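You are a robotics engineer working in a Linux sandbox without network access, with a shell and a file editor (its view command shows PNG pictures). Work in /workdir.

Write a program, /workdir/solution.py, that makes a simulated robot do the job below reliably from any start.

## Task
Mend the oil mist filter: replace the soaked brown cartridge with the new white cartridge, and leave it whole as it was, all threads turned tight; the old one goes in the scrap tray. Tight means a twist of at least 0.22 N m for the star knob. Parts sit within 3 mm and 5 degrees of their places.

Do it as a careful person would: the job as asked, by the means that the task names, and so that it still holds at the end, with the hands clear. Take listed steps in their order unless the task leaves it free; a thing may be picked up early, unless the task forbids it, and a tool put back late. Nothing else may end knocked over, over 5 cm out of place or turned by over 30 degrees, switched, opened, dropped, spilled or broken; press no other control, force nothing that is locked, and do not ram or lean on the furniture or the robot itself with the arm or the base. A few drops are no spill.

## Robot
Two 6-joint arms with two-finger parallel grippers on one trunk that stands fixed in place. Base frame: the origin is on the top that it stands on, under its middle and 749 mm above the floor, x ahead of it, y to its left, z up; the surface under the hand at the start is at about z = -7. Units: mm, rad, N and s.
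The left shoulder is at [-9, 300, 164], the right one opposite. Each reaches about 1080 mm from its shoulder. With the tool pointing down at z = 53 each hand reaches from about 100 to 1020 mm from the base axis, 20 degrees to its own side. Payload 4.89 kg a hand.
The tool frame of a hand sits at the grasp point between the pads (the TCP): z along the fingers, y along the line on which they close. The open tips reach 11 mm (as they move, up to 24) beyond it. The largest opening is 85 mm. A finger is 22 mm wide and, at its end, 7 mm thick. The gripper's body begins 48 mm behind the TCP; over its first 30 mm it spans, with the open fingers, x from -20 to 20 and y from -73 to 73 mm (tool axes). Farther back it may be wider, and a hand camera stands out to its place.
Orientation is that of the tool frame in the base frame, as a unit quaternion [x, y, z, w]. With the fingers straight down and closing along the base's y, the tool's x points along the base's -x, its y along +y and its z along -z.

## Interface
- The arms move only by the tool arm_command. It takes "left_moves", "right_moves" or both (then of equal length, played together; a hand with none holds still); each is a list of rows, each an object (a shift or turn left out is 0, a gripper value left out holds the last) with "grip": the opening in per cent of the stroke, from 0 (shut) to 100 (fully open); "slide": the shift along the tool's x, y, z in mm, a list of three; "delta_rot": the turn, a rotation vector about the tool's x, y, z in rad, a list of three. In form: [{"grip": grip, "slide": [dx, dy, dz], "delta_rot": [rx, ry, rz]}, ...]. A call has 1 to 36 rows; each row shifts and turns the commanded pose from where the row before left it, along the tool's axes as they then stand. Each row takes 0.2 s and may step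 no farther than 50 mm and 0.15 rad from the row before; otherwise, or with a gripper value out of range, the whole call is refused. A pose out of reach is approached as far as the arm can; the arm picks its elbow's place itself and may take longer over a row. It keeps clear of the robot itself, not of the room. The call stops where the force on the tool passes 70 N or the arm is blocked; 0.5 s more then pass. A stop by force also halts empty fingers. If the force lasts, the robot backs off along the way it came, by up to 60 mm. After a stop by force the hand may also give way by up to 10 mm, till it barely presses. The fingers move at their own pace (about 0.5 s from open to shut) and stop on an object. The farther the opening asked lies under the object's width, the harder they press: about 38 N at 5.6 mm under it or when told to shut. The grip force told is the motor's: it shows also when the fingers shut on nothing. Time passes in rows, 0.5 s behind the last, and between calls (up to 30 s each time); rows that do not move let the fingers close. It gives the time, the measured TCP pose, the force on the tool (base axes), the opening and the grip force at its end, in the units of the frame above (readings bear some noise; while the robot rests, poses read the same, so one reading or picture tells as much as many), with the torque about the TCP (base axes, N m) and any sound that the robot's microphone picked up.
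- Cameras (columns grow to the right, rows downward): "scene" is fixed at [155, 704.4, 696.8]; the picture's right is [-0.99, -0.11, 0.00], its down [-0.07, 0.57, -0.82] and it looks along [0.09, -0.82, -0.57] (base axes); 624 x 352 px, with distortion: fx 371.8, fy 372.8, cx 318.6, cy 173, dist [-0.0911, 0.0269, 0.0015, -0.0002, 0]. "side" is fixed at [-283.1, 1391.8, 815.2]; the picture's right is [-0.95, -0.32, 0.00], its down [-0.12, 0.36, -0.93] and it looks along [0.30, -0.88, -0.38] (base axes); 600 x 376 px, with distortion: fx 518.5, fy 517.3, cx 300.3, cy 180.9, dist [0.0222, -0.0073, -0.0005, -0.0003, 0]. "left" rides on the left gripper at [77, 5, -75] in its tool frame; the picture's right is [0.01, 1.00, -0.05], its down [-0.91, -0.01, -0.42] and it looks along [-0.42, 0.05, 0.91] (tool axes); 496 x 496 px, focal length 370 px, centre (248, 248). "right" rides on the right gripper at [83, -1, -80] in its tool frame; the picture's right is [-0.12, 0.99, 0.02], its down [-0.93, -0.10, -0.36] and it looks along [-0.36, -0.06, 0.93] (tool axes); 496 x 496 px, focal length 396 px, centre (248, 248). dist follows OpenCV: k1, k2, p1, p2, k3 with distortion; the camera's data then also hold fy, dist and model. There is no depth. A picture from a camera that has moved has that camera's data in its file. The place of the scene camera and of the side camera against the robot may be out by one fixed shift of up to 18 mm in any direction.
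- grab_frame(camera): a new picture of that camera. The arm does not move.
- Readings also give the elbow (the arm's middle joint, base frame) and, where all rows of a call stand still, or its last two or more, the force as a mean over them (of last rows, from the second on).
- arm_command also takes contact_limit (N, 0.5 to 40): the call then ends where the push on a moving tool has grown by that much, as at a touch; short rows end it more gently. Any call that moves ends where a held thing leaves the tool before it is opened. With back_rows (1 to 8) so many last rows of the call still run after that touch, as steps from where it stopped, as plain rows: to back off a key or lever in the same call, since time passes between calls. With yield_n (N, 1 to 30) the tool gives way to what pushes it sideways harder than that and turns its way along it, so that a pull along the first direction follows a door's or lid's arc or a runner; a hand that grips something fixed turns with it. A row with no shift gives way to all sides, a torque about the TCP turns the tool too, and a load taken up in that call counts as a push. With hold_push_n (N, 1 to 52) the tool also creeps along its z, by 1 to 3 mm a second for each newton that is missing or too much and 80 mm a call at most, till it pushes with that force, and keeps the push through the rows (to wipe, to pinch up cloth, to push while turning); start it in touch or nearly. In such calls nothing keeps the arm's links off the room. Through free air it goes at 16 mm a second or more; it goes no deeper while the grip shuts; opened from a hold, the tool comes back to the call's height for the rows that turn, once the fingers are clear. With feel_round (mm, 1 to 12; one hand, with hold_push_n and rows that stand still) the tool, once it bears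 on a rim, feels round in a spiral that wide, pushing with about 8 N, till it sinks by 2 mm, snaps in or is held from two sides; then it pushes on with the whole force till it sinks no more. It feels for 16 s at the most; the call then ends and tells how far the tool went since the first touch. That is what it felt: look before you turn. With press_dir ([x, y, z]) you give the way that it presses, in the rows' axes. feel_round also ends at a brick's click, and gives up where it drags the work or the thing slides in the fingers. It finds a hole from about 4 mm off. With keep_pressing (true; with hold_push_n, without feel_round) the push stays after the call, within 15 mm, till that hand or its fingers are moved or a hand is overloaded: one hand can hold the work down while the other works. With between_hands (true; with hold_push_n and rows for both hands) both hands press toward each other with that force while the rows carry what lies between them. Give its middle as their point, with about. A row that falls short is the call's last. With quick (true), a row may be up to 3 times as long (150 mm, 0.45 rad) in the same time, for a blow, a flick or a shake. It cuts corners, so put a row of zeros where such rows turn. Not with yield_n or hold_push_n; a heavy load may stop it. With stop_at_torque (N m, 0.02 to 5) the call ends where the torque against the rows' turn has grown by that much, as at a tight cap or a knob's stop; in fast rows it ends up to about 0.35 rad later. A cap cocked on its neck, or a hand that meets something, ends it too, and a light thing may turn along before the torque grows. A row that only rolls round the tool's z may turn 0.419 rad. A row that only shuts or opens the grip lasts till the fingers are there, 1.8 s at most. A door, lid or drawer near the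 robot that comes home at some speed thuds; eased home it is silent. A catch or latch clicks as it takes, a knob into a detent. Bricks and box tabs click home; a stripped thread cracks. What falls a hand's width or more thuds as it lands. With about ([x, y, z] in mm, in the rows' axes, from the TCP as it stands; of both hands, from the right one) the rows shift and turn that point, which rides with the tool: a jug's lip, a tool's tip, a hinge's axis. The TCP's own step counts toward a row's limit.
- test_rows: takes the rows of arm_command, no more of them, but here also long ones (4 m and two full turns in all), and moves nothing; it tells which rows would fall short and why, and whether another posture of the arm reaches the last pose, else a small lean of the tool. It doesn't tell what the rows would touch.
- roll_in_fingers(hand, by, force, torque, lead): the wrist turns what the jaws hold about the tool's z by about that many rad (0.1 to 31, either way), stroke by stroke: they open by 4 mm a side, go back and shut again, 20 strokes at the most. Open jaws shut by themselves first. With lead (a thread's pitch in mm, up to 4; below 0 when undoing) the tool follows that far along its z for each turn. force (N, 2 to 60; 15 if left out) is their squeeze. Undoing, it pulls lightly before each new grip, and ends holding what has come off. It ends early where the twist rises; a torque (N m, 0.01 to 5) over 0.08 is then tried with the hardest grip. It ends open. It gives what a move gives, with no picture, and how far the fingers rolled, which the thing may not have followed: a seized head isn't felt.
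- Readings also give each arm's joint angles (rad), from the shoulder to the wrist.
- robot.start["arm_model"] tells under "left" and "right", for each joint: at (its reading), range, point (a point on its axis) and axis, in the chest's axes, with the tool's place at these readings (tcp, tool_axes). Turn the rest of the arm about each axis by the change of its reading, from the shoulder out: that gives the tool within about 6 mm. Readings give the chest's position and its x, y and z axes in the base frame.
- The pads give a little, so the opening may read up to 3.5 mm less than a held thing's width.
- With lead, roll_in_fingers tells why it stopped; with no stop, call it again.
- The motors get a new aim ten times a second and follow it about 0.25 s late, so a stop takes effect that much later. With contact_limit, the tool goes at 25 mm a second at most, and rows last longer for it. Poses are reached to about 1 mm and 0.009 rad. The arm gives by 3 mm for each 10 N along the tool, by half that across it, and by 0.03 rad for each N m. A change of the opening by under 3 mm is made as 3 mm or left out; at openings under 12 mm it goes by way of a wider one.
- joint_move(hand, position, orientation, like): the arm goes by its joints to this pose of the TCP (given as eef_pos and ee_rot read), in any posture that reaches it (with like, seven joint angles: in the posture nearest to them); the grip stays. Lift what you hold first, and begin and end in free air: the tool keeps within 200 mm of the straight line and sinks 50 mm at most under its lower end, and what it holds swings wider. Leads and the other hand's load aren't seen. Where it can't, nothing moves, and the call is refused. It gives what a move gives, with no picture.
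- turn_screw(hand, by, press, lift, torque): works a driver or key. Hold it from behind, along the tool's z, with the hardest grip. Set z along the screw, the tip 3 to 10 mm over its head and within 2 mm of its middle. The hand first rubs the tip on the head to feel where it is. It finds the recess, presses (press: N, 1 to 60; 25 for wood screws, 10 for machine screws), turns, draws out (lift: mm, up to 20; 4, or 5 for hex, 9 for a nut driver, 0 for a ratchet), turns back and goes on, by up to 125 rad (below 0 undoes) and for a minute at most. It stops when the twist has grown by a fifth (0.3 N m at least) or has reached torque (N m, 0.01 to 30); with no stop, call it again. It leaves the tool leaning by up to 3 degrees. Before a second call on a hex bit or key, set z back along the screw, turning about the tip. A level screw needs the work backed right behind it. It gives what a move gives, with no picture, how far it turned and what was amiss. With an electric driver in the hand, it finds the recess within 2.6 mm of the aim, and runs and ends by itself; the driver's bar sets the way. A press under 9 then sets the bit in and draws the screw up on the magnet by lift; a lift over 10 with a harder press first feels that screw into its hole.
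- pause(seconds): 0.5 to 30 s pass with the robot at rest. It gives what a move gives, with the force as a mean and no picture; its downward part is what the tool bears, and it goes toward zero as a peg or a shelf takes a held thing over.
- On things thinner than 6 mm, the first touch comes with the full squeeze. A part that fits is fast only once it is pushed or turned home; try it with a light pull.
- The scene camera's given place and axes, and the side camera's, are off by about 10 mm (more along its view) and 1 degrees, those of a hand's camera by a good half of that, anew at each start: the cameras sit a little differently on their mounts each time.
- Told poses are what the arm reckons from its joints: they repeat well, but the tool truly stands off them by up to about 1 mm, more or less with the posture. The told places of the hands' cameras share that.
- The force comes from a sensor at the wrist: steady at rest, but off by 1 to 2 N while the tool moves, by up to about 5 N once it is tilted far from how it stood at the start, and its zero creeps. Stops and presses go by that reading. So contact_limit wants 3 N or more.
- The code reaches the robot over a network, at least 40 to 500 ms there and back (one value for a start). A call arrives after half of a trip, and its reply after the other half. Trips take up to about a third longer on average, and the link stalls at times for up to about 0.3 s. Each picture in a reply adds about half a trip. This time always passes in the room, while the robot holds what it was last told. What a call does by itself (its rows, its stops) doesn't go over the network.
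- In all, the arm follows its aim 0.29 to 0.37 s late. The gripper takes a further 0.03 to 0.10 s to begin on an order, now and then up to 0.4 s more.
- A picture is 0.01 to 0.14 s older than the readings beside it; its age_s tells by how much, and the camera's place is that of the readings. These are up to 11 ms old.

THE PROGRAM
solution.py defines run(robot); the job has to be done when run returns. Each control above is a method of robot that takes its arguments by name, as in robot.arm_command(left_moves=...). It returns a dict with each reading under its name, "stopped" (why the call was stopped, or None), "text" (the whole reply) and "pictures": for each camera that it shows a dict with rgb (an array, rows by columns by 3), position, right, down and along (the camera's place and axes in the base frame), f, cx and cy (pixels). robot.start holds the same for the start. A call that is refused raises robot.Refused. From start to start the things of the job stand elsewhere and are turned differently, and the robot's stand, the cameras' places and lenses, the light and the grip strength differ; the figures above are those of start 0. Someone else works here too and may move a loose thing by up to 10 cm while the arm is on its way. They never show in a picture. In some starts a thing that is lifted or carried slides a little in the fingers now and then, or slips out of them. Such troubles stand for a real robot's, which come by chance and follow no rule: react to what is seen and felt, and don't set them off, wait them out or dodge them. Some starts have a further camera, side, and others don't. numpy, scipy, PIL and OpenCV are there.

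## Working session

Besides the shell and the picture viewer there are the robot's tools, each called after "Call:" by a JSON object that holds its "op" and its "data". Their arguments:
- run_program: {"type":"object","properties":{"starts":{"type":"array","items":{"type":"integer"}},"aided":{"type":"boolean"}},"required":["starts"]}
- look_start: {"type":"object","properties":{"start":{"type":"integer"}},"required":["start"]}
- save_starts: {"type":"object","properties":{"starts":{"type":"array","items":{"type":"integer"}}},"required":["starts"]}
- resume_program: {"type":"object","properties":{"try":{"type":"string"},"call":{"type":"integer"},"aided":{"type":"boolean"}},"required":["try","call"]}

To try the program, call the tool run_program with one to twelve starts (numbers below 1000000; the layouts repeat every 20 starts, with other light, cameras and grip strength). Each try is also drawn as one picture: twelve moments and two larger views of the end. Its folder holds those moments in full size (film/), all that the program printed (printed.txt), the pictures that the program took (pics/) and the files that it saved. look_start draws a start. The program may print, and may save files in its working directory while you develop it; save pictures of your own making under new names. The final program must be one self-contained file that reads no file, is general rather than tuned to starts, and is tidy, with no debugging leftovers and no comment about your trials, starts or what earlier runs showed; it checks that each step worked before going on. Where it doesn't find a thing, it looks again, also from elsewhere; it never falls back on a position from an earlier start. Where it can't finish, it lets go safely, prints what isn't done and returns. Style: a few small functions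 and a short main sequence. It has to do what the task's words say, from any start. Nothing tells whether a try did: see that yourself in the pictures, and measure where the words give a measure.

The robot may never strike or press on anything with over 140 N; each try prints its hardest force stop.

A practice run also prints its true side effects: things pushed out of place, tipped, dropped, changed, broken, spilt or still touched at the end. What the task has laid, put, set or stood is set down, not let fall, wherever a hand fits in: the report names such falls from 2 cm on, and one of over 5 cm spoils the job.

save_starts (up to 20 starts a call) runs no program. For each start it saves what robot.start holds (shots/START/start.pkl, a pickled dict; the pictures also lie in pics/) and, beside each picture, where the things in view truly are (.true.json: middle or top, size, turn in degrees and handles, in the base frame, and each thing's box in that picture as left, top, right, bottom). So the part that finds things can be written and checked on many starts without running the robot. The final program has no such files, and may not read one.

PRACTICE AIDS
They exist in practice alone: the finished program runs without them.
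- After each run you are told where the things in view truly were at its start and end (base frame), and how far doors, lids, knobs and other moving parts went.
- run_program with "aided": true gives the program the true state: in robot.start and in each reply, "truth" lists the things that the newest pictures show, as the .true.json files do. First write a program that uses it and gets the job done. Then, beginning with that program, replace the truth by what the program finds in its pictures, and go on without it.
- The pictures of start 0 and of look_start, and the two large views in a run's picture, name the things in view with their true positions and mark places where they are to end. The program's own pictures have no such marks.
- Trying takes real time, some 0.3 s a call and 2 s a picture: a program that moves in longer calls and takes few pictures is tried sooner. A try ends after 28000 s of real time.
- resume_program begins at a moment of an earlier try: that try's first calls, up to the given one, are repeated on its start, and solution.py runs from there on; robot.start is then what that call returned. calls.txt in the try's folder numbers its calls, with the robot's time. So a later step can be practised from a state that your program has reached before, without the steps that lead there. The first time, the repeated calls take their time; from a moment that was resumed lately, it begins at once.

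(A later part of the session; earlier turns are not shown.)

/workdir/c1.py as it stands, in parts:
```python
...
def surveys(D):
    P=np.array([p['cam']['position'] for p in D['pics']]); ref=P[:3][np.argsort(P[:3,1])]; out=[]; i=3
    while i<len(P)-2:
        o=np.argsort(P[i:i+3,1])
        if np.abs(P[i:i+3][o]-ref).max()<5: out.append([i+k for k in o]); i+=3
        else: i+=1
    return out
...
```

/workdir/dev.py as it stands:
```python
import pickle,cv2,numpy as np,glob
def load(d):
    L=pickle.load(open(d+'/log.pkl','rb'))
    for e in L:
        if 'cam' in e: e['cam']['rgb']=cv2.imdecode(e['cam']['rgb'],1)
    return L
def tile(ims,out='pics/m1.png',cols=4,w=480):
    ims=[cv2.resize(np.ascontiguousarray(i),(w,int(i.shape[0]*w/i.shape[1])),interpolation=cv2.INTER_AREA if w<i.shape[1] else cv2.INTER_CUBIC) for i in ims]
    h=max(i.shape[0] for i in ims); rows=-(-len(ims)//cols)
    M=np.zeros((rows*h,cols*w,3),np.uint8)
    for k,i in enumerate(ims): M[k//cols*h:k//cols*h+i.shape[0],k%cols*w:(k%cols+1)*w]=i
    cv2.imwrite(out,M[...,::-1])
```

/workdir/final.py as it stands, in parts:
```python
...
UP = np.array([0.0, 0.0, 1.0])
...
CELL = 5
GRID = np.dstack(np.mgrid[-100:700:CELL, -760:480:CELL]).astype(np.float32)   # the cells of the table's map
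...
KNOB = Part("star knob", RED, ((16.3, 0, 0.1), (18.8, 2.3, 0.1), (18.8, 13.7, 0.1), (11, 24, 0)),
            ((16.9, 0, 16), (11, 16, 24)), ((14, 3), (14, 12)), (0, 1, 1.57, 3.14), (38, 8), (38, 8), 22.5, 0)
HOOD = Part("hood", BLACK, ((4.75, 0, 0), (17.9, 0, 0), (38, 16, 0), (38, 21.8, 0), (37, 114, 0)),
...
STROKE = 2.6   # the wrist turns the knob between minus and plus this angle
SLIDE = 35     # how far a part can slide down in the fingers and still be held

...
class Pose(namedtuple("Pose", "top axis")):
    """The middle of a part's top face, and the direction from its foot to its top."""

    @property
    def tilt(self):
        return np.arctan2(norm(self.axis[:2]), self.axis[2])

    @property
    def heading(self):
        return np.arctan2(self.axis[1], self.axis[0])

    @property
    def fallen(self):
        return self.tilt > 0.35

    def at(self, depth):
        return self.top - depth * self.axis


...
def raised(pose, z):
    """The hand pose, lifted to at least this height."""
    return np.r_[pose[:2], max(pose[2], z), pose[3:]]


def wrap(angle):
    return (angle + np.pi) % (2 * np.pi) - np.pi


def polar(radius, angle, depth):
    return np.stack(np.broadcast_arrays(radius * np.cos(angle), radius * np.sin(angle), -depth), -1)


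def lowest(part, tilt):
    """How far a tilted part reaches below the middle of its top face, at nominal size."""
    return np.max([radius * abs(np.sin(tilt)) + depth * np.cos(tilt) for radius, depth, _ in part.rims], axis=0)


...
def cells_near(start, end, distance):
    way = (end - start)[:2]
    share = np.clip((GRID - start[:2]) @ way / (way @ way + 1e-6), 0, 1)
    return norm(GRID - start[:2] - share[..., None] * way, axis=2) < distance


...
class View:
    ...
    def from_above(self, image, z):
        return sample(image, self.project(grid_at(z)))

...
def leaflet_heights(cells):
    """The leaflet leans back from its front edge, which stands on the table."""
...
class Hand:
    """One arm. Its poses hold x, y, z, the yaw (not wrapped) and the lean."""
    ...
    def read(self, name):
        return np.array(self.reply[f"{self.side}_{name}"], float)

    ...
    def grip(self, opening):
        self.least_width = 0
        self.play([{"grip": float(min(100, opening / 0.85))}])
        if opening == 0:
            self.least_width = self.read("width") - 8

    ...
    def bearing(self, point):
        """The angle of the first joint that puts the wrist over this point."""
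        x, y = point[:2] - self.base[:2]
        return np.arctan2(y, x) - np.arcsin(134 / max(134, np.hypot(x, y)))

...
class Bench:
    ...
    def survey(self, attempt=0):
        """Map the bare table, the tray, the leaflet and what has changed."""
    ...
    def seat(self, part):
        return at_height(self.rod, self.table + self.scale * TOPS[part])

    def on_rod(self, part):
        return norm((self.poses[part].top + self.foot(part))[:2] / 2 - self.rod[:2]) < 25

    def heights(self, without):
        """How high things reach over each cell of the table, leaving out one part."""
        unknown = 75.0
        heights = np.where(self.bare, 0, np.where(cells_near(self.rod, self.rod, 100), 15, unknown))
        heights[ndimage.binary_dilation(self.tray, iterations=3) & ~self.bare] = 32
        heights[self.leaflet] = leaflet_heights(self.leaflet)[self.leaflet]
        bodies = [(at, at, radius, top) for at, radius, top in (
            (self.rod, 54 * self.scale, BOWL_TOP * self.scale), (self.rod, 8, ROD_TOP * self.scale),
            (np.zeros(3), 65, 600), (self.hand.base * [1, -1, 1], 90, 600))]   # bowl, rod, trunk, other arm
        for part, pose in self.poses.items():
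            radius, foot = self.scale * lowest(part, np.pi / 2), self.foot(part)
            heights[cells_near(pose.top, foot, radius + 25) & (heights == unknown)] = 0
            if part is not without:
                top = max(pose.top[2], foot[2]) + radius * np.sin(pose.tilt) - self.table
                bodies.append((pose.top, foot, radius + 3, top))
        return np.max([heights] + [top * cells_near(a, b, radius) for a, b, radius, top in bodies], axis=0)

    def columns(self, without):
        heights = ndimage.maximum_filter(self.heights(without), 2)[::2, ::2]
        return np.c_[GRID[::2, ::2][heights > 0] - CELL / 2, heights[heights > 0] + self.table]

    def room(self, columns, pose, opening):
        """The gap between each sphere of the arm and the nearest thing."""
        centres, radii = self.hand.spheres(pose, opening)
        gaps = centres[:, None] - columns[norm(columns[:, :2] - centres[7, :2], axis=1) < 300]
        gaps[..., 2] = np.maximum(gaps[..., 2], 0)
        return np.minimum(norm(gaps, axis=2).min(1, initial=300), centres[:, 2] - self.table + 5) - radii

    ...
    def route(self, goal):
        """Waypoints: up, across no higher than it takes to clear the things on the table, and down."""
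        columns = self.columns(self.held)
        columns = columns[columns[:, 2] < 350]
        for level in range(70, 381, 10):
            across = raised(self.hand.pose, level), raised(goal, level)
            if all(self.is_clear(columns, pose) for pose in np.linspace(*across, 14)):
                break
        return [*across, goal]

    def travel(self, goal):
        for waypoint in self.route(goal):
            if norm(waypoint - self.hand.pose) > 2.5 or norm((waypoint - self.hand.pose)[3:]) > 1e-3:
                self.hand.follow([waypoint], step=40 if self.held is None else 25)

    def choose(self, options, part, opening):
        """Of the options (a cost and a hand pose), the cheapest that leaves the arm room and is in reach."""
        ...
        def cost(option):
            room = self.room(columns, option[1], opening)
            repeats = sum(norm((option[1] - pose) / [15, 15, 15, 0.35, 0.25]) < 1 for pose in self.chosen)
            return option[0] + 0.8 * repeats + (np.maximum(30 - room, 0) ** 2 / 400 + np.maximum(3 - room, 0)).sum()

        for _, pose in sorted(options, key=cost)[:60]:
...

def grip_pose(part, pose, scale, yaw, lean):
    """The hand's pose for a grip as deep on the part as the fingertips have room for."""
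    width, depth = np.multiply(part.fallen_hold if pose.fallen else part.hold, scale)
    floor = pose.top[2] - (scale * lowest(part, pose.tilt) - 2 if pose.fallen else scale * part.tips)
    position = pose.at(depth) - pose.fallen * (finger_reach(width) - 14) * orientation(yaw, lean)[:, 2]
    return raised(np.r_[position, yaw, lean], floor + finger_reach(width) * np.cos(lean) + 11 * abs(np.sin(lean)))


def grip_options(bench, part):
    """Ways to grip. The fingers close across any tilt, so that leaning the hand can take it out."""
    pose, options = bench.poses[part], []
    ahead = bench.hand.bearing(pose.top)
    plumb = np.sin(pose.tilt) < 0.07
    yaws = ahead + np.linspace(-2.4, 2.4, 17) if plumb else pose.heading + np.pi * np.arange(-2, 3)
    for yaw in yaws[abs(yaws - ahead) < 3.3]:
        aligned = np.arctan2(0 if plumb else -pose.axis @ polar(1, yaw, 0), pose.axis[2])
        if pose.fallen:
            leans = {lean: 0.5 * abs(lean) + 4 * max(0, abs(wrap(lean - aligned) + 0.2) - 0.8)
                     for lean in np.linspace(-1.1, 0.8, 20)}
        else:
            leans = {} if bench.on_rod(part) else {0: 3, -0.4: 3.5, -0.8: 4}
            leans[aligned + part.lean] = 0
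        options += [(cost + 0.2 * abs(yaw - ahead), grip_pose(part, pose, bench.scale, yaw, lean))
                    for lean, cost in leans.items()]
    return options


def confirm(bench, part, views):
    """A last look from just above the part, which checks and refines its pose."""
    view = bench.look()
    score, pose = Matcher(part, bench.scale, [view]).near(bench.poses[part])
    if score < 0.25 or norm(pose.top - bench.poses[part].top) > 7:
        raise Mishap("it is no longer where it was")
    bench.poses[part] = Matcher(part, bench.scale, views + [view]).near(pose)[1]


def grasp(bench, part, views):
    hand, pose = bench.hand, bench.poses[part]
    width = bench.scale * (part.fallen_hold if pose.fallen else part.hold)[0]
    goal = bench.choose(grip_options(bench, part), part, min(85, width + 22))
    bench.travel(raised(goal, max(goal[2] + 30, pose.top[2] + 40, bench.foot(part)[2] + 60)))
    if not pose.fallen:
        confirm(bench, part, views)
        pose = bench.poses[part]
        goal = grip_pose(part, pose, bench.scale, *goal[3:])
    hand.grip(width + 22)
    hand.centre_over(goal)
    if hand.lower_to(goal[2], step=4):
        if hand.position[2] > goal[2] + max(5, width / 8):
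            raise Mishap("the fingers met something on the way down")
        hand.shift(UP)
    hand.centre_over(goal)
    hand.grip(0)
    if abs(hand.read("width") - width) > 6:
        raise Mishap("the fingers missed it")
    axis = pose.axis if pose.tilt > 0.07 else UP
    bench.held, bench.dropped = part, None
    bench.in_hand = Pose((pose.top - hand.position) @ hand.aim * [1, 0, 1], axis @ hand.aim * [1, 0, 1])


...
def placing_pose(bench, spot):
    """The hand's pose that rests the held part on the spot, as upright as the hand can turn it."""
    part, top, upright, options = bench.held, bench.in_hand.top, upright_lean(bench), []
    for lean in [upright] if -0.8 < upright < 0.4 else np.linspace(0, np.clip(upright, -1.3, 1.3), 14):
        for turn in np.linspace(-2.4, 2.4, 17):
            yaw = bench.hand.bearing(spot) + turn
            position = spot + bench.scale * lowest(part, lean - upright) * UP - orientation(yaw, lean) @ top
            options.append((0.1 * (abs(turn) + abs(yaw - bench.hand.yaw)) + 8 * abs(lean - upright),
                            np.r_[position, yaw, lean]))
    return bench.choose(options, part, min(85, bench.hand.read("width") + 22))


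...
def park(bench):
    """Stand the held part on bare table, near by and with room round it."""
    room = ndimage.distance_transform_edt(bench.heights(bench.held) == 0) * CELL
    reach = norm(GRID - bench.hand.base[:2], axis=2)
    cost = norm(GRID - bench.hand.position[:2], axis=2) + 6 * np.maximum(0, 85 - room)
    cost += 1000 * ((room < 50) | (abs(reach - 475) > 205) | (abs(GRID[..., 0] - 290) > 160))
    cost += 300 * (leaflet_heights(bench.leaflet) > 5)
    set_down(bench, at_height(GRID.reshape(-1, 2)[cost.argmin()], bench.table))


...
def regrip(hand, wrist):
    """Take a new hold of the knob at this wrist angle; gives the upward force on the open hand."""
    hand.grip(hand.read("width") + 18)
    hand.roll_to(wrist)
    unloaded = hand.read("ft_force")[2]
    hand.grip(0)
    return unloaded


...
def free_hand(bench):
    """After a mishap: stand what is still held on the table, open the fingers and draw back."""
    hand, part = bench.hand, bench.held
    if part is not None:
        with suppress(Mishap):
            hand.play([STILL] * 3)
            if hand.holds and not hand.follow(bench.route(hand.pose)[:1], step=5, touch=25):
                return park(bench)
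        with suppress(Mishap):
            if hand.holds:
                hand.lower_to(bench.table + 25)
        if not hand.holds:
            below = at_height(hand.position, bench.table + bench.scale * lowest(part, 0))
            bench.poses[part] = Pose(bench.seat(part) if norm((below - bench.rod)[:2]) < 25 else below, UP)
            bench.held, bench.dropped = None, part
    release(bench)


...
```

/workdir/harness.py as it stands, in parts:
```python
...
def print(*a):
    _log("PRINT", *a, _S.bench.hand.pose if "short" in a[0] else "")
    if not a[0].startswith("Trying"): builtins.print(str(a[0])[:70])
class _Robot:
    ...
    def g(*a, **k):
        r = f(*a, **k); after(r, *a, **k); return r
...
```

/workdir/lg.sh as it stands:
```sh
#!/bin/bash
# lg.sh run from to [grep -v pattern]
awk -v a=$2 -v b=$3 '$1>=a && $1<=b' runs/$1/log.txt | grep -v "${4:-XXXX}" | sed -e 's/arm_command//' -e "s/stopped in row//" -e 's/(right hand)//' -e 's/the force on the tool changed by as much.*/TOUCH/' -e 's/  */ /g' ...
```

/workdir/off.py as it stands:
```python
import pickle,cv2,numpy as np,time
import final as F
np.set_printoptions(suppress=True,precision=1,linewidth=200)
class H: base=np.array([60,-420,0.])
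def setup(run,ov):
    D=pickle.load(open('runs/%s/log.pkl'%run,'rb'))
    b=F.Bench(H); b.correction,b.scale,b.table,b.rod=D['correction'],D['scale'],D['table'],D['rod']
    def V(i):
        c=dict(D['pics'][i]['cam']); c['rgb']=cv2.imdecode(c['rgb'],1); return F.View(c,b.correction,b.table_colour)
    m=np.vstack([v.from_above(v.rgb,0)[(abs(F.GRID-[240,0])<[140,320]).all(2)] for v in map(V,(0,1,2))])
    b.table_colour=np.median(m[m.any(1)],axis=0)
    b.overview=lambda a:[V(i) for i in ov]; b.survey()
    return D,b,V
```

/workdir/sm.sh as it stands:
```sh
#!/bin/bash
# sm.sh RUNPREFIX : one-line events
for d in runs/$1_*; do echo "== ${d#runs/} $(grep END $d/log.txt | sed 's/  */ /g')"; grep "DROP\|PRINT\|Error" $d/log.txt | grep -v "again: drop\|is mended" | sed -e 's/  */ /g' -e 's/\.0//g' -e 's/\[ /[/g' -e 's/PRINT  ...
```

```bash
cd /workdir && ./sm.sh 024 95 | awk '{k=$0; sub(/^ *[0-9]+ [0-9]+ /,"",k); if (k!=p) print; p=k}'
```

```text
== 024_start13  336 706 END cpu 121 pics 66
 111 282 DROP star knob from [145. -160. 92.] rests [145, -159, 5] tilt 0
 182 425 DROP hood from [320. -25. 196.] rests [-205, 587, -712] tilt 90
 332 695 Stopped: the hood is nowhere to be seen. Not done: take off the hood; take off the ret
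== 024_start14  564 867 END cpu 130 pics 120
 112 240 DROP star knob from [285. -269. 95.] rests [235, -219, 8] tilt 43
 194 400 star knob again: the force on the tool passed its limit at 70 N (the readings are from
 217 428 star knob again: it is no longer where it was 
 282 516 DROP star knob from [281. -263. 120.] rests [202, -162, 12] tilt 180
 341 567 star knob again: the force on the tool passed its limit at 82 N (the readings are from
 450 718 star knob again: the force on the tool passed its limit at 83 N (the readings are from
 499 784 star knob again: the force on the tool passed its limit at 92 N (the readings are from
 522 813 star knob again: the force on the tool passed its limit at 102 N (the readings are fro
 546 848 star knob again: the force on the tool passed its limit at 82 N (the readings are from
 558 863 Stopped: the star knob does not get to its place. Not done: take off the knob; take of
== 024_start15 1041 1638 END cpu 158 pics 188
 146 299 DROP hood from [274. 50. 71.] rests [275, 51, 51] tilt 0
 255 477 DROP old cartridge from [238. 245. 110.] rests [226, 243, 34] tilt 0
 284 518 old cartridge again: it is no longer where it was 
 325 586 DROP old cartridge from [238. 244. 110.] rests [229, 239, 34] tilt 0
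 443 781 DROP retainer from [291. -97. 232.] rests [158, -230, 8] tilt 160
 662 1043 retainer again: the hand finds no way to reach the retainer or its place 
 915 1399 DROP star knob from [291. -97. 188.] rests [291, -96, 179] tilt 0
== 024_start17  624 1221 END cpu 104 pics 123
 111 254 DROP star knob from [360. -220. 60.] rests [361, -218, 11] tilt 0
 153 324 DROP star knob from [360. -224. 27.] rests [361, -225, 11] tilt 0
== 024_start18  211 413 END cpu 20 pics 42
 115 257 DROP star knob from [310. -201. 69.] rests [310, -200, 7] tilt 0
 187 382 DROP hood from [244. -45. 300.] rests [296, -47, 138] tilt 22
 207 409 Stopped: the arm fell short of its aim. Not done: take off the hood; take off the reta
== 024_start19  548 992 END cpu 48 pics 103
 262 495 DROP new cartridge from [184. -67. 203.] rests [179, -70, 28] tilt 0
 347 635 DROP retainer from [237. -13. 217.] rests [188, 53, 3] tilt 0
== 024_start23  970 1590 END cpu 86 pics 194
 193 363 DROP retainer from [344. -310. 250.] rests [340, -300, 6] tilt 0
 235 424 DROP retainer from [346. -310. 78.] rests [340, -299, 6] tilt 0
 317 558 DROP old cartridge from [150. 187. 81.] rests [151, 183, 37] tilt 0
 353 613 DROP old cartridge from [150. 184. 129.] rests [145, 191, 37] tilt 0
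 435 746 DROP new cartridge from [256. -78. 251.] rests [256, -78, 92] tilt 0
 473 809 DROP new cartridge from [255. -78. 243.] rests [256, -78, 92] tilt 0
 966 1586 Stopped: the hood does not get to its place. Not done: refit the hood; screw the knob
== 024_start5  780 1496 END cpu 220 pics 184
 187 372 retainer again: it slipped from the fingers 
 231 443 DROP retainer from [145. -14. 70.] rests [146, -14, 3] tilt 0
 305 566 DROP old cartridge from [272. 10. 260.] rests [290, 27, 20] tilt 90
 381 728 old cartridge again: the fingers met something on the way down 
 776 1491 Stopped: the old cartridge does not get to its place. Not done: put the old cartridge
```

```bash
cd /workdir && ./lg.sh 024_start14 112 200 "test" | cut -c1-135; echo; ./lg.sh 024_start14 282 345 "test" | cut -c1-135
```

```text
 112 240 DROP star knob from [285. -269. 95.] rests [235.0, -219.0, 8.0] tilt 43
 112 240 PRINT Trying the star knob again: drop 
 131 263 near star knob [25, 26] 0.03 [293.2 -270.3 27.6] tilt 7.2 err [59.6 -51.3 8.3] tilt 43
 131 263 search star knob [25, 26] 0.53 [242.1 -224.7 16.5] tilt 49.9 err [1.4 0.9 1.1] tilt 43
 139 278 search star knob [27, 28, 29] 0.34 [240.2 -219. -5. ] tilt 174.4 err [4.7 -1. -1.6] tilt 43
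 145 292 near star knob [30, 31] 0.48 [238.9 -218.6 0.3] tilt 173.0 err [3.4 -0.9 3.6] tilt 43
 145 292 search star knob [30, 31] 0.49 [241.8 -224.3 16.2] tilt 49.9 err [1.6 1.6 0.8] tilt 43
 145 292 FOUND star knob [242.1 -224.7 16.5] seat [1.4 -109.3 -164.1] tilt 49.9 err [1.4 0.9 1.1] tilt 43
 151 306 near star knob [32, 33] 0.47 [242.1 -224.3 16. ] tilt 49.8 err [1.5 1.3 0.6] tilt 43
 151 306 search star knob [32, 33] 0.45 [239. -219.4 0.6] tilt 175.9 err [3.4 -0.9 4. ] tilt 43
 159 320 search star knob [34, 35, 36] 0.34 [239.3 -219.5 -5.5] tilt 176.4 err [5. -0.7 -2.1] tilt 43
 165 335 near star knob [37, 38] 0.49 [236.7 -219.2 -0.8] tilt 172.6 err [3.1 -0.7 2.5] tilt 43
 165 335 search star knob [37, 38] 0.50 [237.3 -218.5 -1. ] tilt 172.8 err [3.1 -0.7 2.4] tilt 43
 165 335 FOUND star knob [237.3 -218.5 -1. ] seat [-3.5 -103.1 -181.6] tilt 172.8 err [3.1 -0.7 2.4] tilt 43
 171 348 near star knob [39, 40] 0.48 [237.6 -218.9 0.4] tilt 173.1 err [3.4 -1. 3.7] tilt 43
 171 348 search star knob [39, 40] 0.48 [238.4 -220.3 16. ] tilt 6.1 err [3.5 -0.1 -3.4] tilt 43
 179 362 search star knob [41, 42, 43] 0.33 [239.8 -218.7 13.2] tilt 0.4 err [4.8 0.3 -6.2] tilt 43
 185 378 near star knob [44, 45] 0.43 [237.9 -219.4 15.4] tilt 1.0 err [2.9 -0.6 -4. ] tilt 43
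 185 378 search star knob [44, 45] 0.45 [237.8 -219.2 0.4] tilt 177.0 err [3.2 -0.6 3.8] tilt 43
 185 378 FOUND star knob [237.9 -219.4 15.4] seat [-2.8 -104. -165.2] tilt 1.0 err [2.9 -0.6 -4. ] tilt 43
 191 392 near star knob [46, 47] 0.56 [239.2 -220.3 20. ] tilt 4.8 err [3.3 -1.2 0.7] tilt 43
 191 392 FOUND star knob [239.2 -220.3 20. ] seat [-1.5 -104.9 -160.6] tilt 4.8 err [3.3 -1.2 0.7] tilt 43
 192 392 choose star knob [238.6 -220.2 21.7] yaw -0.10 lean -0.08 room [-3. 15. 54. 75. 149.]
 194 400 [239.1, -219.7, 106.4] w 85.1 F [-0.9, -1.3, 2.6] Tz 0.04 [' 5 : the force on the tool passed its limit at 70 N (the readings 
 194 400 PRINT Trying the star knob again: 5 : the force on the tool passed its limit at 70 N (the readings are from after the stop); t

 282 516 DROP star knob from [281. -263. 120.] rests [202.0, -162.0, 12.0] tilt 180
 282 516 PRINT Trying the star knob again: drop 
 301 539 near star knob [71, 72] 0.03 [273.2 -268.2 28.6] tilt 4.2 err [71.4 -107. 5.3] tilt 180
 301 539 search star knob [71, 72] 0.56 [203.4 -161.4 0.1] tilt 178.9 err [1.2 0.7 -0.5] tilt 180
 301 539 FOUND star knob [203.4 -161.4 0.1] seat [-37.3 -45.9 -180.5] tilt 178.9 err [1.2 0.7 -0.5] tilt 180
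 307 553 near star knob [73, 74] 0.57 [203.8 -160.1 -1.4] tilt 177.9 err [1.4 2. -2. ] tilt 180
 307 553 search star knob [73, 74] 0.58 [203.5 -160. -1.3] tilt 179.6 err [1.5 2. -1.9] tilt 180
 307 553 FOUND star knob [203.5 -160. -1.3] seat [-37.3 -44.6 -181.9] tilt 179.6 err [1.5 2. -1.9] tilt 180
 339 553 choose star knob [196.7 -159. 21.8] yaw 3.00 lean -1.00 room [12. -7. 15. 16. 38.]
 341 567 [198.1, -154.4, 151.5] w 85.1 F [-1.3, -0.3, 1.6] Tz 0.02 [' 4 : the force on the tool passed its limit at 82 N (the readings 
 341 567 PRINT Trying the star knob again: 4 : the force on the tool passed its limit at 82 N (the readings are from after the stop); t
```

```bash
cd /workdir && ./lg.sh 024_start18 186 215 | cut -c1-135; echo;  ./lg.sh 024_start23 560 660 "test" | cut -c1-135
```

```text
 187 382 DROP hood from [244. -45. 300.] rests [296.0, -47.0, 138.0] tilt 22
 187 382 PRINT Trying the hood again: drop 
 207 409 PRINT Stopped: the arm fell short of its aim. Not done: take off the hood; take off the retainer; put the old cartridge in the
 211 413 END cpu 20 pics 42

 574 991 near retainer [120, 121] 0.67 [255.8 -77.7 147.2] tilt 0.4 err [-0.1 -0.7 -0.1] tilt 0
 574 991 FOUND retainer [255.8 -77.7 147.2] seat [0.1 0.3 -0.7] tilt 0.4 err [-0.1 -0.7 -0.1] tilt 0
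 580 1000 near hood [122, 123] 0.69 [140.4 40.7 114.4] tilt 1.5 err [0.8 -0.4 -0.6] tilt 0
 580 1000 FOUND hood [140.4 40.7 114.4] seat [-115.3 118.7 -60.4] tilt 1.5 err [0.8 -0.4 -0.6] tilt 0
 581 1000 choose hood [141.2 40.7 81.3] yaw 0.81 lean -0.40 room [34. 49. 25. 118. 108.]
 583 1002 near hood [124] 0.74 [140.5 40.7 116.4] tilt 0.7 err [-1. -0.8 1.4] tilt 0
 583 1002 near hood [122, 123, 124] 0.67 [140.7 40.9 115.1] tilt 0.3 err [0. -0.2 0.1] tilt 0
 590 1015 PICKED hood w 78.7 [12.3 0. -30. ] [1. 0.8 0.4]
 592 1017 choose hood [144.7 40.1 84.4] yaw -0.40 lean -0.40 room [48. 51. 26. 93. 98.]
 595 1028 [145.9, 39.6, 82.6] w 78.7 F [0.5, 1.5, 1.3] Tz 0.09 [' 29 : TOUCH
 613 1049 near hood [128, 129] 0.69 [145.9 39.4 114.6] tilt 1.0 err [0.9 -0.6 -0.4] tilt 0
 613 1049 FOUND hood [145.9 39.4 114.6] seat [-109.8 117.4 -60.2] tilt 1.0 err [0.9 -0.6 -0.4] tilt 0
 614 1049 choose hood [146.5 39.4 81.5] yaw -1.00 lean -0.40 room [58. 25. 50. 82. 103.]
 616 1056 near hood [130] 0.73 [146.1 39.4 115.3] tilt 0.6 err [-0.3 -0.1 0.3] tilt 0
 616 1056 near hood [128, 129, 130] 0.69 [146.1 39.4 114.8] tilt 0.4 err [0.3 -0.9 -0.3] tilt 0
 621 1066 PICKED hood w 79.0 [13. 0. -29.6] [-1.2 1.6 0.8]
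 623 1068 choose hood [150.2 45.4 84.5] yaw 1.09 lean -0.40 room [30. 52. 43. 115. 119.]
 626 1080 [151.1, 47.2, 82.7] w 79.0 F [1.3, 0.3, 0.6] Tz -0.04 [' 29 : TOUCH
 644 1100 near hood [134, 135] 0.71 [151. 46.5 114.1] tilt 1.4 err [1.4 -1. -0.9] tilt 0
 644 1100 FOUND hood [151. 46.5 114.1] seat [-104.7 124.5 -60.7] tilt 1.4 err [1.4 -1. -0.9] tilt 0
 645 1100 choose hood [151.8 46.2 81. ] yaw 0.49 lean -0.40 room [39. 48. 28. 136. 104.]
 647 1102 near hood [136] 0.73 [151.2 46.4 116.3] tilt 0.7 err [-0.4 -0.9 1.3] tilt 0
 647 1102 near hood [134, 135, 136] 0.68 [151.4 46.7 115.2] tilt 1.0 err [0.6 -1.3 0.2] tilt 0
 654 1115 PICKED hood w 79.0 [12.2 0. -30.8] [0.9 0.1 1.2]
 656 1117 choose hood [134.7 34.3 83.7] yaw 1.11 lean -0.40 room [32. 51. 28. 95. 115.]
 659 1126 [135.4, 34.6, 82.7] w 79.0 F [1.2, 0.0, -0.9] Tz -0.04 [' 29 : TOUCH
```

```bash
cd /workdir && sed -n '200,212p' runs/024_start18/calls.txt | cut -c1-150; grep -n "Stopped" runs/024_start18/log.txt | sed 's/.*tray\. //'; ./lg.sh 024_start5 305 480 "test\|near\|search" | cut -c1-135; ./lg.sh 024_start23 125 175 "test\|near\|search" | cut -c1-135
cat > c6.py <<'E'
import sys,numpy as np,final as F,cv2
from off import setup
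from c1 import surveys
from dev import tile
N={F.KNOB:"star knob",F.HOOD:"filter hood",F.RETAINER:"brass retainer",F.OLD:"soaked brown cartridge",F.NEW:"white cartridge"}
def at(run,call):
    D,b,V=setup(run,(0,1,2)); S=surveys(D); b.first_views=[V(i) for i in S[0]]
    s=[s for s in S if D['pics'][max(s)]['call']<=int(call)][-1]
    b.overview=lambda a:[V(i) for i in s]; vs=b.survey(); TT=D['pics'][max(s)]['T']
    b.poses={q:F.Pose(np.array(TT[N[q]]['centre'])+F.UP*b.scale*F.lowest(q,0)/2,F.UP) for q in N}
    h=F.Hand.__new__(F.Hand); h.base=np.array([60,-420,0.]); b.hand=h
    return b,vs
if __name__=='__main__':
  ims=[]
  for a in sys.argv[1:]:
    b,vs=at(*a.split(':')); g=lambda x:np.ascontiguousarray(x[::-1,::-1].astype(np.uint8))
    ims+=[g(np.max([v.from_above(v.rgb,b.table) for v in vs],0)),cv2.applyColorMap(g(np.clip(b.heights(None),0,255)),cv2.COLORMAP_JET)[...,::-1]]
  tile(ims,cols=4,w=420)
E
python c6.py 024_start23:581 024_start5:400
```

```text
200 397.4 s grab_frame
201 397.8 s test_rows
202 400.9 s arm_command
203 401.1 s grab_frame
204 401.4 s test_rows
205 406.7 s arm_command
206 406.9 s test_rows
207 408.9 s arm_command
208 409.9 s arm_command
209 410.0 s test_rows
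210 411.8 s arm_command
211 412.8 s arm_command
[247.9 -46.  297.8   2.2   0. ]
 305 566 DROP old cartridge from [272. 10. 260.] rests [290.0, 27.0, 20.0] tilt 90
 305 566 PRINT Trying the old cartridge again: drop 
 344 637 FOUND old cartridge [280.9 -5. 19.4] seat [11.2 133. -97.6] tilt 89.6 err [-0.4 0.1 -0.8] tilt 90
 376 711 FOUND old cartridge [281. -5.4 19.6] seat [11.2 132.6 -97.3] tilt 89.8 err [-0.6 -0.2 -0.5] tilt 90
 377 711 choose old cartridge [286.2 14.3 24.5] yaw -1.83 lean -0.60 room [-8. -1. 57. 9. 19.]
 381 728 [286.8, 14.8, 36.6] w 71.6 F [-0.2, -1.3, 0.5] Tz 0.07 [' 13 : TOUCH
 381 728 PRINT Trying the old cartridge again: the fingers met something on the way down 
 419 798 FOUND old cartridge [281.1 -5.3 19.6] seat [11.3 132.8 -97.3] tilt 89.6 err [-0.3 -0.1 -0.6] tilt 90
 420 798 choose old cartridge [286.4 14.5 24.4] yaw -1.83 lean -0.60 room [-9. -1. 57. 9. 19.]
 424 815 [286.6, 14.4, 36.5] w 71.2 F [0.8, -1.6, 0.8] Tz 0.16 [' 13 : TOUCH
 424 815 PRINT Trying the old cartridge again: the fingers met something on the way down 
 442 840 FOUND old cartridge [281.2 -4.7 17. ] seat [11.4 133.4 -99.9] tilt 91.1 err [-0.4 0.5 -2.4] tilt 90
 443 840 choose old cartridge [286.4 15.1 22.4] yaw -1.83 lean -0.60 room [-10. -2. 55. 7. 17.]
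 449 859 [286.4, 14.6, 36.9] w 71.2 F [0.7, -0.9, 0.7] Tz 0.13 [' 13 : TOUCH
 449 859 PRINT Trying the old cartridge again: the fingers met something on the way down 
 130 258 FOUND hood [256.1 -77.7 174.3] seat [0.4 0.2 -0.5] tilt 1.4 err [-1. -0.7 0.3] tilt 0
 131 258 choose hood [255.5 -78.3 141.2] yaw 0.10 lean 0.00 room [11. 12. 53. 147. 199.]
 141 276 PICKED hood w 79.0 [0.2 0. -33.1] [-0.3 -1.2 1. ]
 143 283 choose hood [140.1 39.9 83.8] yaw -0.69 lean -0.00 room [52. 41. 21. 32. 94.]
 147 295 [140.9, 40.2, 82.8] w 79.0 F [0.3, -0.9, 0.6] Tz 0.05 [' 28 : TOUCH
 165 316 FOUND hood [140.4 40.9 114.1] seat [-115.3 118.8 -60.8] tilt 1.5 err [0.7 -0.7 -0.9] tilt 0
 171 326 FOUND retainer [255.5 -78. 147.1] seat [-0.2 0. -0.8] tilt 0.4 err [-0.4 0. -0.2] tilt 0
 172 326 choose retainer [255.6 -78. 157.1] yaw 0.10 lean 0.00 room [11. 12. 62. 151. 211.]
```

View /workdir/pics/m1.png

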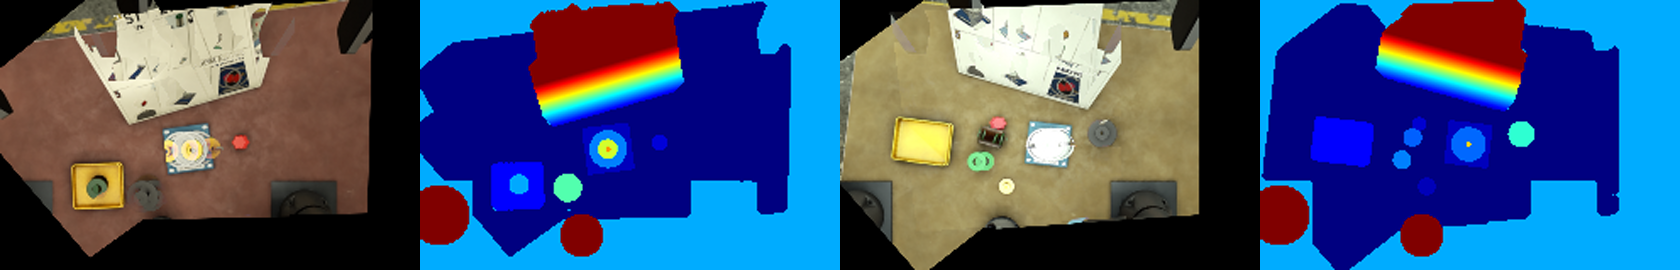

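```bash
cd /workdir && cat > solution.py <<'E'
def run(robot):
    print("\n".join(l for l in robot.start["text"].split("\n") if not l.startswith(("left","chest"))))
    r=robot.pause(seconds=1); print(r["right_eef_pos"], r["right_joint angles"])
E
python - <<'E'
import pickle,numpy as np
D=pickle.load(open('/workdir/runs/024_start18/log.pkl','rb'))
for p in D['pics'][-3:]: print(p['call'],np.round(p['cam']['position']),np.round(p['cam']['along'],2))
E
tail -5 runs/024_start18/log.txt | cut -c1-200; ls runs/024_start18 runs/024_start18/film
```

```text
198 [279. -45. 568.] [ 0.09 -0.05 -1.  ]
200 [ 288. -276.  568.] [ 0.09 -0.05 -1.  ]
203 [170. -19. 282.] [ 0.35 -0.16 -0.92]
 183  372      arm_command [244.4, -45.3, 300.0] w 85.3 F [0.4, -0.3, -0.2] Tz 0.01 ['heard: thud']
 187  382 DROP hood from [244. -45. 300.] rests [296.0, -47.0, 138.0] tilt 22
 187  382 PRINT Trying the hood again: drop 
 207  409 PRINT Stopped: the arm fell short of its aim. Not done: take off the hood; take off the retainer; put the old cartridge in the tray; fit the new cartridge; refit the retainer; refit the hood
 211  413 END cpu 20 pics 42
runs/024_start18:
calls.txt
film
film.png
log.pkl
log.txt
pics
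printed.txt
solution.py

runs/024_start18/film:
00_0s.png
01_53s.png
02_81s.png
03_97s.png
04_119s.png
05_152s.png
06_179s.png
07_229s.png
08_257s.png
09_304s.png
10_382s.png
11_413s.png
```

Call:
{"op": "resume_program", "data": {"try": "024_start18", "call": 205, "aided": true}}

```text
start 18: the program ran to its end; ended at 408 s after 1 calls; force stops 0; side effects: mist hood is still touched; picture: runs/025_start18/film.png
truly, at the start (base frame, mm): white cartridge middle [331.0, 86.0, 31.0], turned -157.0 degrees; brass retainer middle [311.0, -44.0, 137.0], turned -92.0 degrees; filter hood middle [311.0, -44.0, 114.0], turned -92.0 degrees; star knob middle [311.0, -44.0, 187.0], turned -92.0 degrees; soaked brown cartridge middle [311.0, -44.0, 91.0], turned -92.0 degrees; mist scrap top [287.0, 197.0, -2.0], turned 172.0 degrees; leaflet middle [571.0, 1.0, 135.0], turned -90.0 degrees
truly, at the end (base frame, mm): white cartridge middle [331.0, 86.0, 31.0], turned -157.0 degrees; brass retainer middle [311.0, -44.0, 139.0], turned -116.0 degrees; filter hood middle [302.0, -29.0, 140.0], turned -114.0 degrees; star knob middle [310.0, -199.0, 7.0], turned -53.0 degrees; soaked brown cartridge middle [312.0, -44.0, 92.0], turned -119.0 degrees; mist scrap top [287.0, 197.0, -2.0], turned 172.0 degrees; scrap tray middle [287.0, 197.0, 9.0], turned 172.0 degrees; leaflet middle [571.0, 1.0, 135.0], turned -90.0 degrees
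t: 406.7
right_eef_pos: [259.2, -58.1, 207.2]
right_ee_rot: [0.862, -0.506, 0.021, 0.004]
right_ft_force: [46.1, -50.9, 6.0]
right_wrist_torque: [-0.36, -0.58, -3.24]
right_width: 85.5
right_grip_force: 0.3
right_joint angles: [0.764, -0.178, 0.0, 2.096, 1.922, 1.614, -1.318]
right_elbow: [1.1, -467.0, 582.0]
right joints allow a turn about the tool's z of: [4.363, -1.571]
[259.2, -57.8, 207.6] [0.764, -0.178, 0.0, 2.094, 1.922, 1.614, -1.318]
```

```bash
cd /workdir && python - <<'E'
s=open('final.py').read()
def rep(a,b,n=1):
    global s
    assert s.count(a)==n,(s.count(a),a)
    s=s.replace(a,b)
rep("(0, 1, 1.57, 3.14)","(0, 0.78, 1.57, 3.14)")
rep('''            (np.zeros(3), 65, 600), (self.hand.base * [1, -1, 1], 90, 600))]   # bowl, rod, trunk, other arm
''','''            (np.zeros(3), 65, 110), (np.zeros(3), 35, 600),   # the trunk's foot and post
            (self.hand.base * [1, -1, 1], 90, 600))]          # the other arm
''')
rep('''    def columns(self, without):
        heights = ndimage.maximum_filter(self.heights(without), 2)[::2, ::2]
        return np.c_[GRID[::2, ::2][heights > 0] - CELL / 2, heights[heights > 0] + self.table]
''','''    def columns(self, without, under=np.inf):
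        heights = ndimage.maximum_filter(self.heights(without), 2)[::2, ::2]
        cells = (0 < heights) & (heights < under)
        return np.c_[GRID[::2, ::2][cells] - CELL / 2, heights[cells] + self.table]
''')
rep('''        columns = self.columns(self.held)
        columns = columns[columns[:, 2] < 350]
''','''        columns = self.columns(self.held, under=350)
''')
rep('''    def travel(self, goal):
        for waypoint''','''    def travel(self, goal):
        """Go to the pose, or as low over it as the arm can go without feeling its way."""
        columns = self.columns(self.held, under=350)
        while self.room(columns, goal, 85).min() < 3:
            goal = raised(goal, goal[2] + 10)
        for waypoint''')
rep('''            return option[0] + 0.8 * repeats + (np.maximum(30 - room, 0) ** 2 / 400 + np.maximum(3 - room, 0)).sum()
''','''            cramp = np.maximum(30 - room, 0) ** 2 / 400 + np.maximum(3 - room, 0)
            return (1 + option[0] + cramp.sum()) * (1 + 0.7 * repeats)
''')
rep("[:60]:","[:120]:")
a=s.index('def grip_options'); b=s.index('def confirm')
s=s[:a]+'''def lean_costs(bench, part, yaw):
    """The leans at which the hand may grip the part at this yaw, with their costs."""
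    pose = bench.poses[part]
    aligned = np.arctan2(-pose.plumbed @ polar(1, yaw, 0), pose.plumbed[2])
    if pose.fallen:
        return {lean: 0.5 * abs(lean) + 4 * max(0, abs(wrap(lean - aligned) + 0.2) - 0.8)
                for lean in np.linspace(-1.1, 0.8, 14)}
    return {**({} if bench.on_rod(part) else {0: 5, -0.4: 5.5, -0.8: 6}), aligned + part.lean: 0}


def grip_options(bench, part):
    """Ways to grip. The fingers close across any tilt, so that leaning the hand can take it out."""
    pose, options = bench.poses[part], []
    ahead = bench.hand.bearing(pose.top)
    shifts = np.arange(0, 0.3 * lowest(part, 0), 10) if pose.fallen else [0]
    for yaw in np.r_[ahead + np.linspace(-3, 3, 21), pose.heading + np.pi * np.arange(-2, 3)]:
        askew = abs(pose.plumbed @ polar(1, yaw + np.pi / 2, 0))
        if abs(yaw - ahead) < 3.3 and askew < 0.2:
            options += [(cost + 0.2 * abs(yaw - ahead) + 15 * askew + 0.03 * shift,
                         grip_pose(part, pose, bench.scale, yaw, lean, shift))
                        for lean, cost in lean_costs(bench, part, yaw).items() for shift in shifts]
    return options


'''+s[b:]
rep("def grip_pose(part, pose, scale, yaw, lean):","def grip_pose(part, pose, scale, yaw, lean, shift=0):")
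rep("position = pose.at(depth) -","position = pose.at(depth + shift) -")
rep('''    def at(self, depth):
''','''    @property
    def plumbed(self):
        """The axis, without a tilt so slight that it is taken for an error of sight."""
        return np.sign(self.axis[2]) * UP if np.sin(self.tilt) < 0.07 else self.axis

    def at(self, depth):
''')
rep('''    axis = pose.axis if pose.tilt > 0.07 else UP
''','')
rep("[1, 0, 1], axis @ hand.aim","[1, 0, 1], pose.plumbed @ hand.aim")
rep("width + 22","width + SPARE",2)
rep('read("width") + 22','read("width") + SPARE',2)
rep('read("width") + 18','read("width") + SPARE')
rep('''SLIDE = 35 ''','''SPARE = 18     # how much wider than a part the fingers open
SLIDE = 35 ''')
rep('''    cost += 300 * (leaflet_heights(bench.leaflet) > 5)
''','''    cost += 300 * ((leaflet_heights(bench.leaflet) > 5) | (norm(GRID, axis=2) < 200) | cells_near(origin, origin, 40))
''')
rep('''    reach = norm(GRID - bench.hand.base[:2], axis=2)
''','''    reach, origin = norm(GRID - bench.hand.base[:2], axis=2), bench.poses[bench.held].top
''')
rep('''bench.poses[part] = Pose(bench.seat(part) if norm((below - bench.rod)[:2]) < 25 else below, UP)''',
'''bench.poses[part] = Pose(bench.seat(part) + 30 * UP if norm((below - bench.rod)[:2]) < 100 else below, UP)''')
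open('final.py','w').write(s)
E
(cat final.py harness.py; echo "_SEED = 1"; cat drop.py) > solution.py && python -c "import solution"
```

```text
(no output)
```

Call:
{"op": "run_program", "data": {"starts": [14,18,23,5,13,27,37,12], "aided": true}}

```text
start 14: the program ran to its end; ended at 1693 s after 957 calls; force stops 0; side effects: none; picture: runs/026_start14/film.png
truly, at the start (base frame, mm): white cartridge middle [283.0, -8.0, 26.0], turned -147.0 degrees; brass retainer middle [240.0, -116.0, 122.0], turned -100.0 degrees; filter hood middle [240.0, -116.0, 101.0], turned -100.0 degrees; star knob middle [240.0, -116.0, 169.0], turned 140.0 degrees; soaked brown cartridge middle [240.0, -116.0, 80.0], turned -100.0 degrees; mist scrap top [321.0, 129.0, -3.0], turned 119.0 degrees; leaflet middle [491.0, -238.0, 122.0], turned -104.0 degrees; scrap tray middle [321.0, 129.0, 8.0], turned 119.0 degrees
truly, at the end (base frame, mm): white cartridge middle [241.0, -117.0, 80.0], turned -86.0 degrees; brass retainer middle [240.0, -116.0, 122.0], turned 11.0 degrees; filter hood middle [240.0, -116.0, 101.0], turned 35.0 degrees; star knob middle [240.0, -116.0, 167.0], turned 147.0 degrees; soaked brown cartridge middle [322.0, 133.0, 30.0], turned -103.0 degrees; mist scrap top [321.0, 129.0, -3.0], turned 119.0 degrees; scrap tray middle [321.0, 129.0, 8.0], turned 119.0 degrees; leaflet middle [491.0, -238.0, 122.0], turned -104.0 degrees
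The filter is mended and the old cartridge is in the tray.

start 18: the program ran to its end; ended at 941 s after 617 calls; force stops 0; side effects: none; picture: runs/026_start18/film.png
truly, at the start (base frame, mm): white cartridge middle [331.0, 86.0, 31.0], turned -157.0 degrees; brass retainer middle [311.0, -44.0, 137.0], turned -92.0 degrees; filter hood middle [311.0, -44.0, 114.0], turned -92.0 degrees; star knob middle [311.0, -44.0, 187.0], turned -92.0 degrees; soaked brown cartridge middle [311.0, -44.0, 91.0], turned -92.0 degrees; mist scrap top [287.0, 197.0, -2.0], turned 172.0 degrees; leaflet middle [571.0, 1.0, 135.0], turned -90.0 degrees
truly, at the end (base frame, mm): white cartridge middle [331.0, 86.0, 31.0], turned -157.0 degrees; brass retainer middle [311.0, -44.0, 137.0], turned -92.0 degrees; filter hood middle [-91.0, -154.0, 34.0], turned -78.0 degrees; star knob middle [310.0, -199.0, 7.0], turned -19.0 degrees; soaked brown cartridge middle [311.0, -44.0, 91.0], turned -92.0 degrees; mist scrap top [287.0, 197.0, -2.0], turned 172.0 degrees; scrap tray middle [287.0, 197.0, 9.0], turned 172.0 degrees
Stopped: the hood is nowhere to be seen. Not done: take off the hood;

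start 23: the program ran to its end; ended at 1016 s after 581 calls; force stops 0; side effects: none; picture: runs/026_start23/film.png
truly, at the start (base frame, mm): white cartridge middle [273.0, 50.0, 33.0], turned -49.0 degrees; brass retainer middle [256.0, -78.0, 138.0], turned -82.0 degrees; filter hood middle [256.0, -78.0, 115.0], turned -82.0 degrees; star knob middle [256.0, -78.0, 188.0], turned -129.0 degrees; soaked brown cartridge middle [256.0, -78.0, 92.0], turned -82.0 degrees; mist scrap top [150.0, 187.0, 1.0], turned 92.0 degrees; leaflet middle [473.0, -71.0, 124.0], turned -74.0 degrees
truly, at the end (base frame, mm): white cartridge middle [257.0, -78.0, 92.0], turned 163.0 degrees; brass retainer middle [256.0, -78.0, 138.0], turned 30.0 degrees; filter hood middle [255.0, -78.0, 115.0], turned -117.0 degrees; star knob middle [256.0, -78.0, 187.0], turned 12.0 degrees; soaked brown cartridge middle [149.0, 185.0, 37.0], turned -31.0 degrees; mist scrap top [150.0, 187.0, 1.0], turned 92.0 degrees; scrap tray middle [150.0, 187.0, 11.0], turned 92.0 degrees; leaflet middle [473.0, -71.0, 124.0], turned -74.0 degrees
The filter is mended and the old cartridge is in the tray.

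start 5: the program ran to its end; ended at 1542 s after 845 calls; force stops 0; side effects: mist cartridge old was dropped, not set down; picture: runs/026_start5/film.png
truly, at the start (base frame, mm): white cartridge middle [229.0, 57.0, 28.0], turned -31.0 degrees; brass retainer middle [270.0, -138.0, 125.0], turned -96.0 degrees; filter hood middle [270.0, -138.0, 104.0], turned -96.0 degrees; star knob middle [270.0, -138.0, 171.0], turned -105.0 degrees; soaked brown cartridge middle [270.0, -138.0, 82.0], turned -96.0 degrees; mist scrap top [277.0, 229.0, -1.0], turned -97.0 degrees; leaflet middle [515.0, -89.0, 120.0], turned -106.0 degrees
truly, at the end (base frame, mm): white cartridge middle [229.0, 57.0, 28.0], turned -31.0 degrees; brass retainer middle [160.0, -119.0, 3.0], turned 53.0 degrees; filter hood middle [300.0, -295.0, 50.0], turned -95.0 degrees; star knob middle [329.0, 6.0, 6.0], turned 154.0 degrees; soaked brown cartridge middle [294.0, 230.0, 33.0], turned -92.0 degrees; mist scrap top [293.0, 226.0, -1.0], turned -93.0 degrees
Stopped: the old cartridge does not get to its place. Not done: put th

start 13: the program ran to its end; ended at 1637 s after 749 calls; force stops 0; side effects: none; picture: runs/026_start13/film.png
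truly, at the start (base frame, mm): white cartridge middle [196.0, -19.0, 27.0], turned -133.0 degrees; brass retainer middle [293.0, -171.0, 122.0], turned -102.0 degrees; filter hood middle [293.0, -171.0, 101.0], turned -102.0 degrees; star knob middle [293.0, -171.0, 167.0], turned 104.0 degrees; soaked brown cartridge middle [293.0, -171.0, 80.0], turned -102.0 degrees; mist scrap top [339.0, 183.0, -3.0], turned -104.0 degrees; leaflet middle [473.0, -266.0, 127.0], turned -99.0 degrees; scrap tray middle [339.0, 183.0, 8.0], turned -104.0 degrees
truly, at the end (base frame, mm): white cartridge middle [293.0, -171.0, 80.0], turned -157.0 degrees; filter hood middle [293.0, -170.0, 101.0], turned -119.0 degrees; star knob middle [293.0, -171.0, 167.0], turned -74.0 degrees; soaked brown cartridge middle [344.0, 186.0, 31.0], turned 13.0 degrees; mist scrap top [339.0, 183.0, -3.0], turned -104.0 degrees; scrap tray middle [339.0, 183.0, 8.0], turned -104.0 degrees
The filter is mended and the old cartridge is in the tray.

start 27: the program ran to its end; ended at 2641 s after 1502 calls; force stops 0; side effects: none; picture: runs/026_start27/film.png
truly, at the start (base frame, mm): white cartridge middle [417.0, -78.0, 26.0], turned -3.0 degrees; brass retainer middle [324.0, -72.0, 120.0], turned -78.0 degrees; filter hood middle [324.0, -72.0, 99.0], turned -78.0 degrees; star knob middle [324.0, -72.0, 164.0], turned -78.0 degrees; soaked brown cartridge middle [324.0, -72.0, 79.0], turned -78.0 degrees; mist scrap top [290.0, 137.0, -2.0], turned 99.0 degrees; leaflet middle [570.0, -48.0, 131.0], turned -78.0 degrees
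truly, at the end (base frame, mm): white cartridge middle [378.0, 53.0, 18.0], turned 129.0 degrees; brass retainer middle [210.0, -195.0, 2.0], turned -101.0 degrees; filter hood middle [340.0, -221.0, 47.0], turned -165.0 degrees; star knob middle [180.0, -90.0, 5.0], turned 89.0 degrees; soaked brown cartridge middle [289.0, 137.0, 31.0], turned 158.0 degrees; mist scrap top [288.0, 136.0, -2.0], turned 98.0 degrees
Stopped: the new cartridge does not get to its place. Not done: fit th

start 37: the program ran to its end; ended at 1637 s after 765 calls; force stops 0; side effects: none; picture: runs/026_start37/film.png
truly, at the start (base frame, mm): white cartridge middle [232.0, -54.0, 32.0], turned 168.0 degrees; brass retainer middle [360.0, -77.0, 125.0], turned -90.0 degrees; filter hood middle [360.0, -77.0, 105.0], turned -90.0 degrees; star knob middle [360.0, -77.0, 169.0], turned -90.0 degrees; soaked brown cartridge middle [360.0, -77.0, 84.0], turned -90.0 degrees; mist scrap top [375.0, 87.0, 4.0], turned 91.0 degrees; leaflet middle [597.0, -51.0, 134.0], turned -99.0 degrees
truly, at the end (base frame, mm): white cartridge middle [360.0, -77.0, 84.0], turned 42.0 degrees; brass retainer middle [361.0, -77.0, 125.0], turned 101.0 degrees; filter hood middle [360.0, -76.0, 105.0], turned -123.0 degrees; star knob middle [360.0, -77.0, 169.0], turned 52.0 degrees; soaked brown cartridge middle [378.0, 88.0, 37.0], turned -134.0 degrees; mist scrap top [375.0, 87.0, 4.0], turned 91.0 degrees; scrap tray middle [375.0, 87.0, 16.0], turned 91.0 degrees; leaflet middle [597.0, -51.0, 134.0], turned -99.0 degrees
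The filter is mended and the old cartridge is in the tray.

start 12: the program ran to its end; ended at 1201 s after 660 calls; force stops 0; side effects: none; picture: runs/026_start12/film.png
truly, at the start (base frame, mm): white cartridge middle [220.0, 65.0, 33.0], turned 126.0 degrees; brass retainer middle [330.0, -99.0, 140.0], turned -84.0 degrees; filter hood middle [330.0, -99.0, 116.0], turned -84.0 degrees; star knob middle [330.0, -99.0, 191.0], turned -48.0 degrees; soaked brown cartridge middle [330.0, -99.0, 93.0], turned -84.0 degrees; mist scrap top [276.0, 222.0, 0.0], turned -94.0 degrees; leaflet middle [523.0, -7.0, 130.0], turned -89.0 degrees
truly, at the end (base frame, mm): white cartridge middle [329.0, -98.0, 93.0], turned -114.0 degrees; brass retainer middle [330.0, -99.0, 140.0], turned 54.0 degrees; filter hood middle [329.0, -98.0, 116.0], turned -1.0 degrees; star knob middle [330.0, -99.0, 190.0], turned -94.0 degrees; soaked brown cartridge middle [276.0, 226.0, 37.0], turned 66.0 degrees; mist scrap top [276.0, 222.0, 0.0], turned -94.0 degrees; scrap tray middle [276.0, 222.0, 11.0], turned -94.0 degrees; leaflet middle [523.0, -7.0, 130.0], turned -89.0 degrees
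The filter is mended and the old cartridge is in the tray.
```

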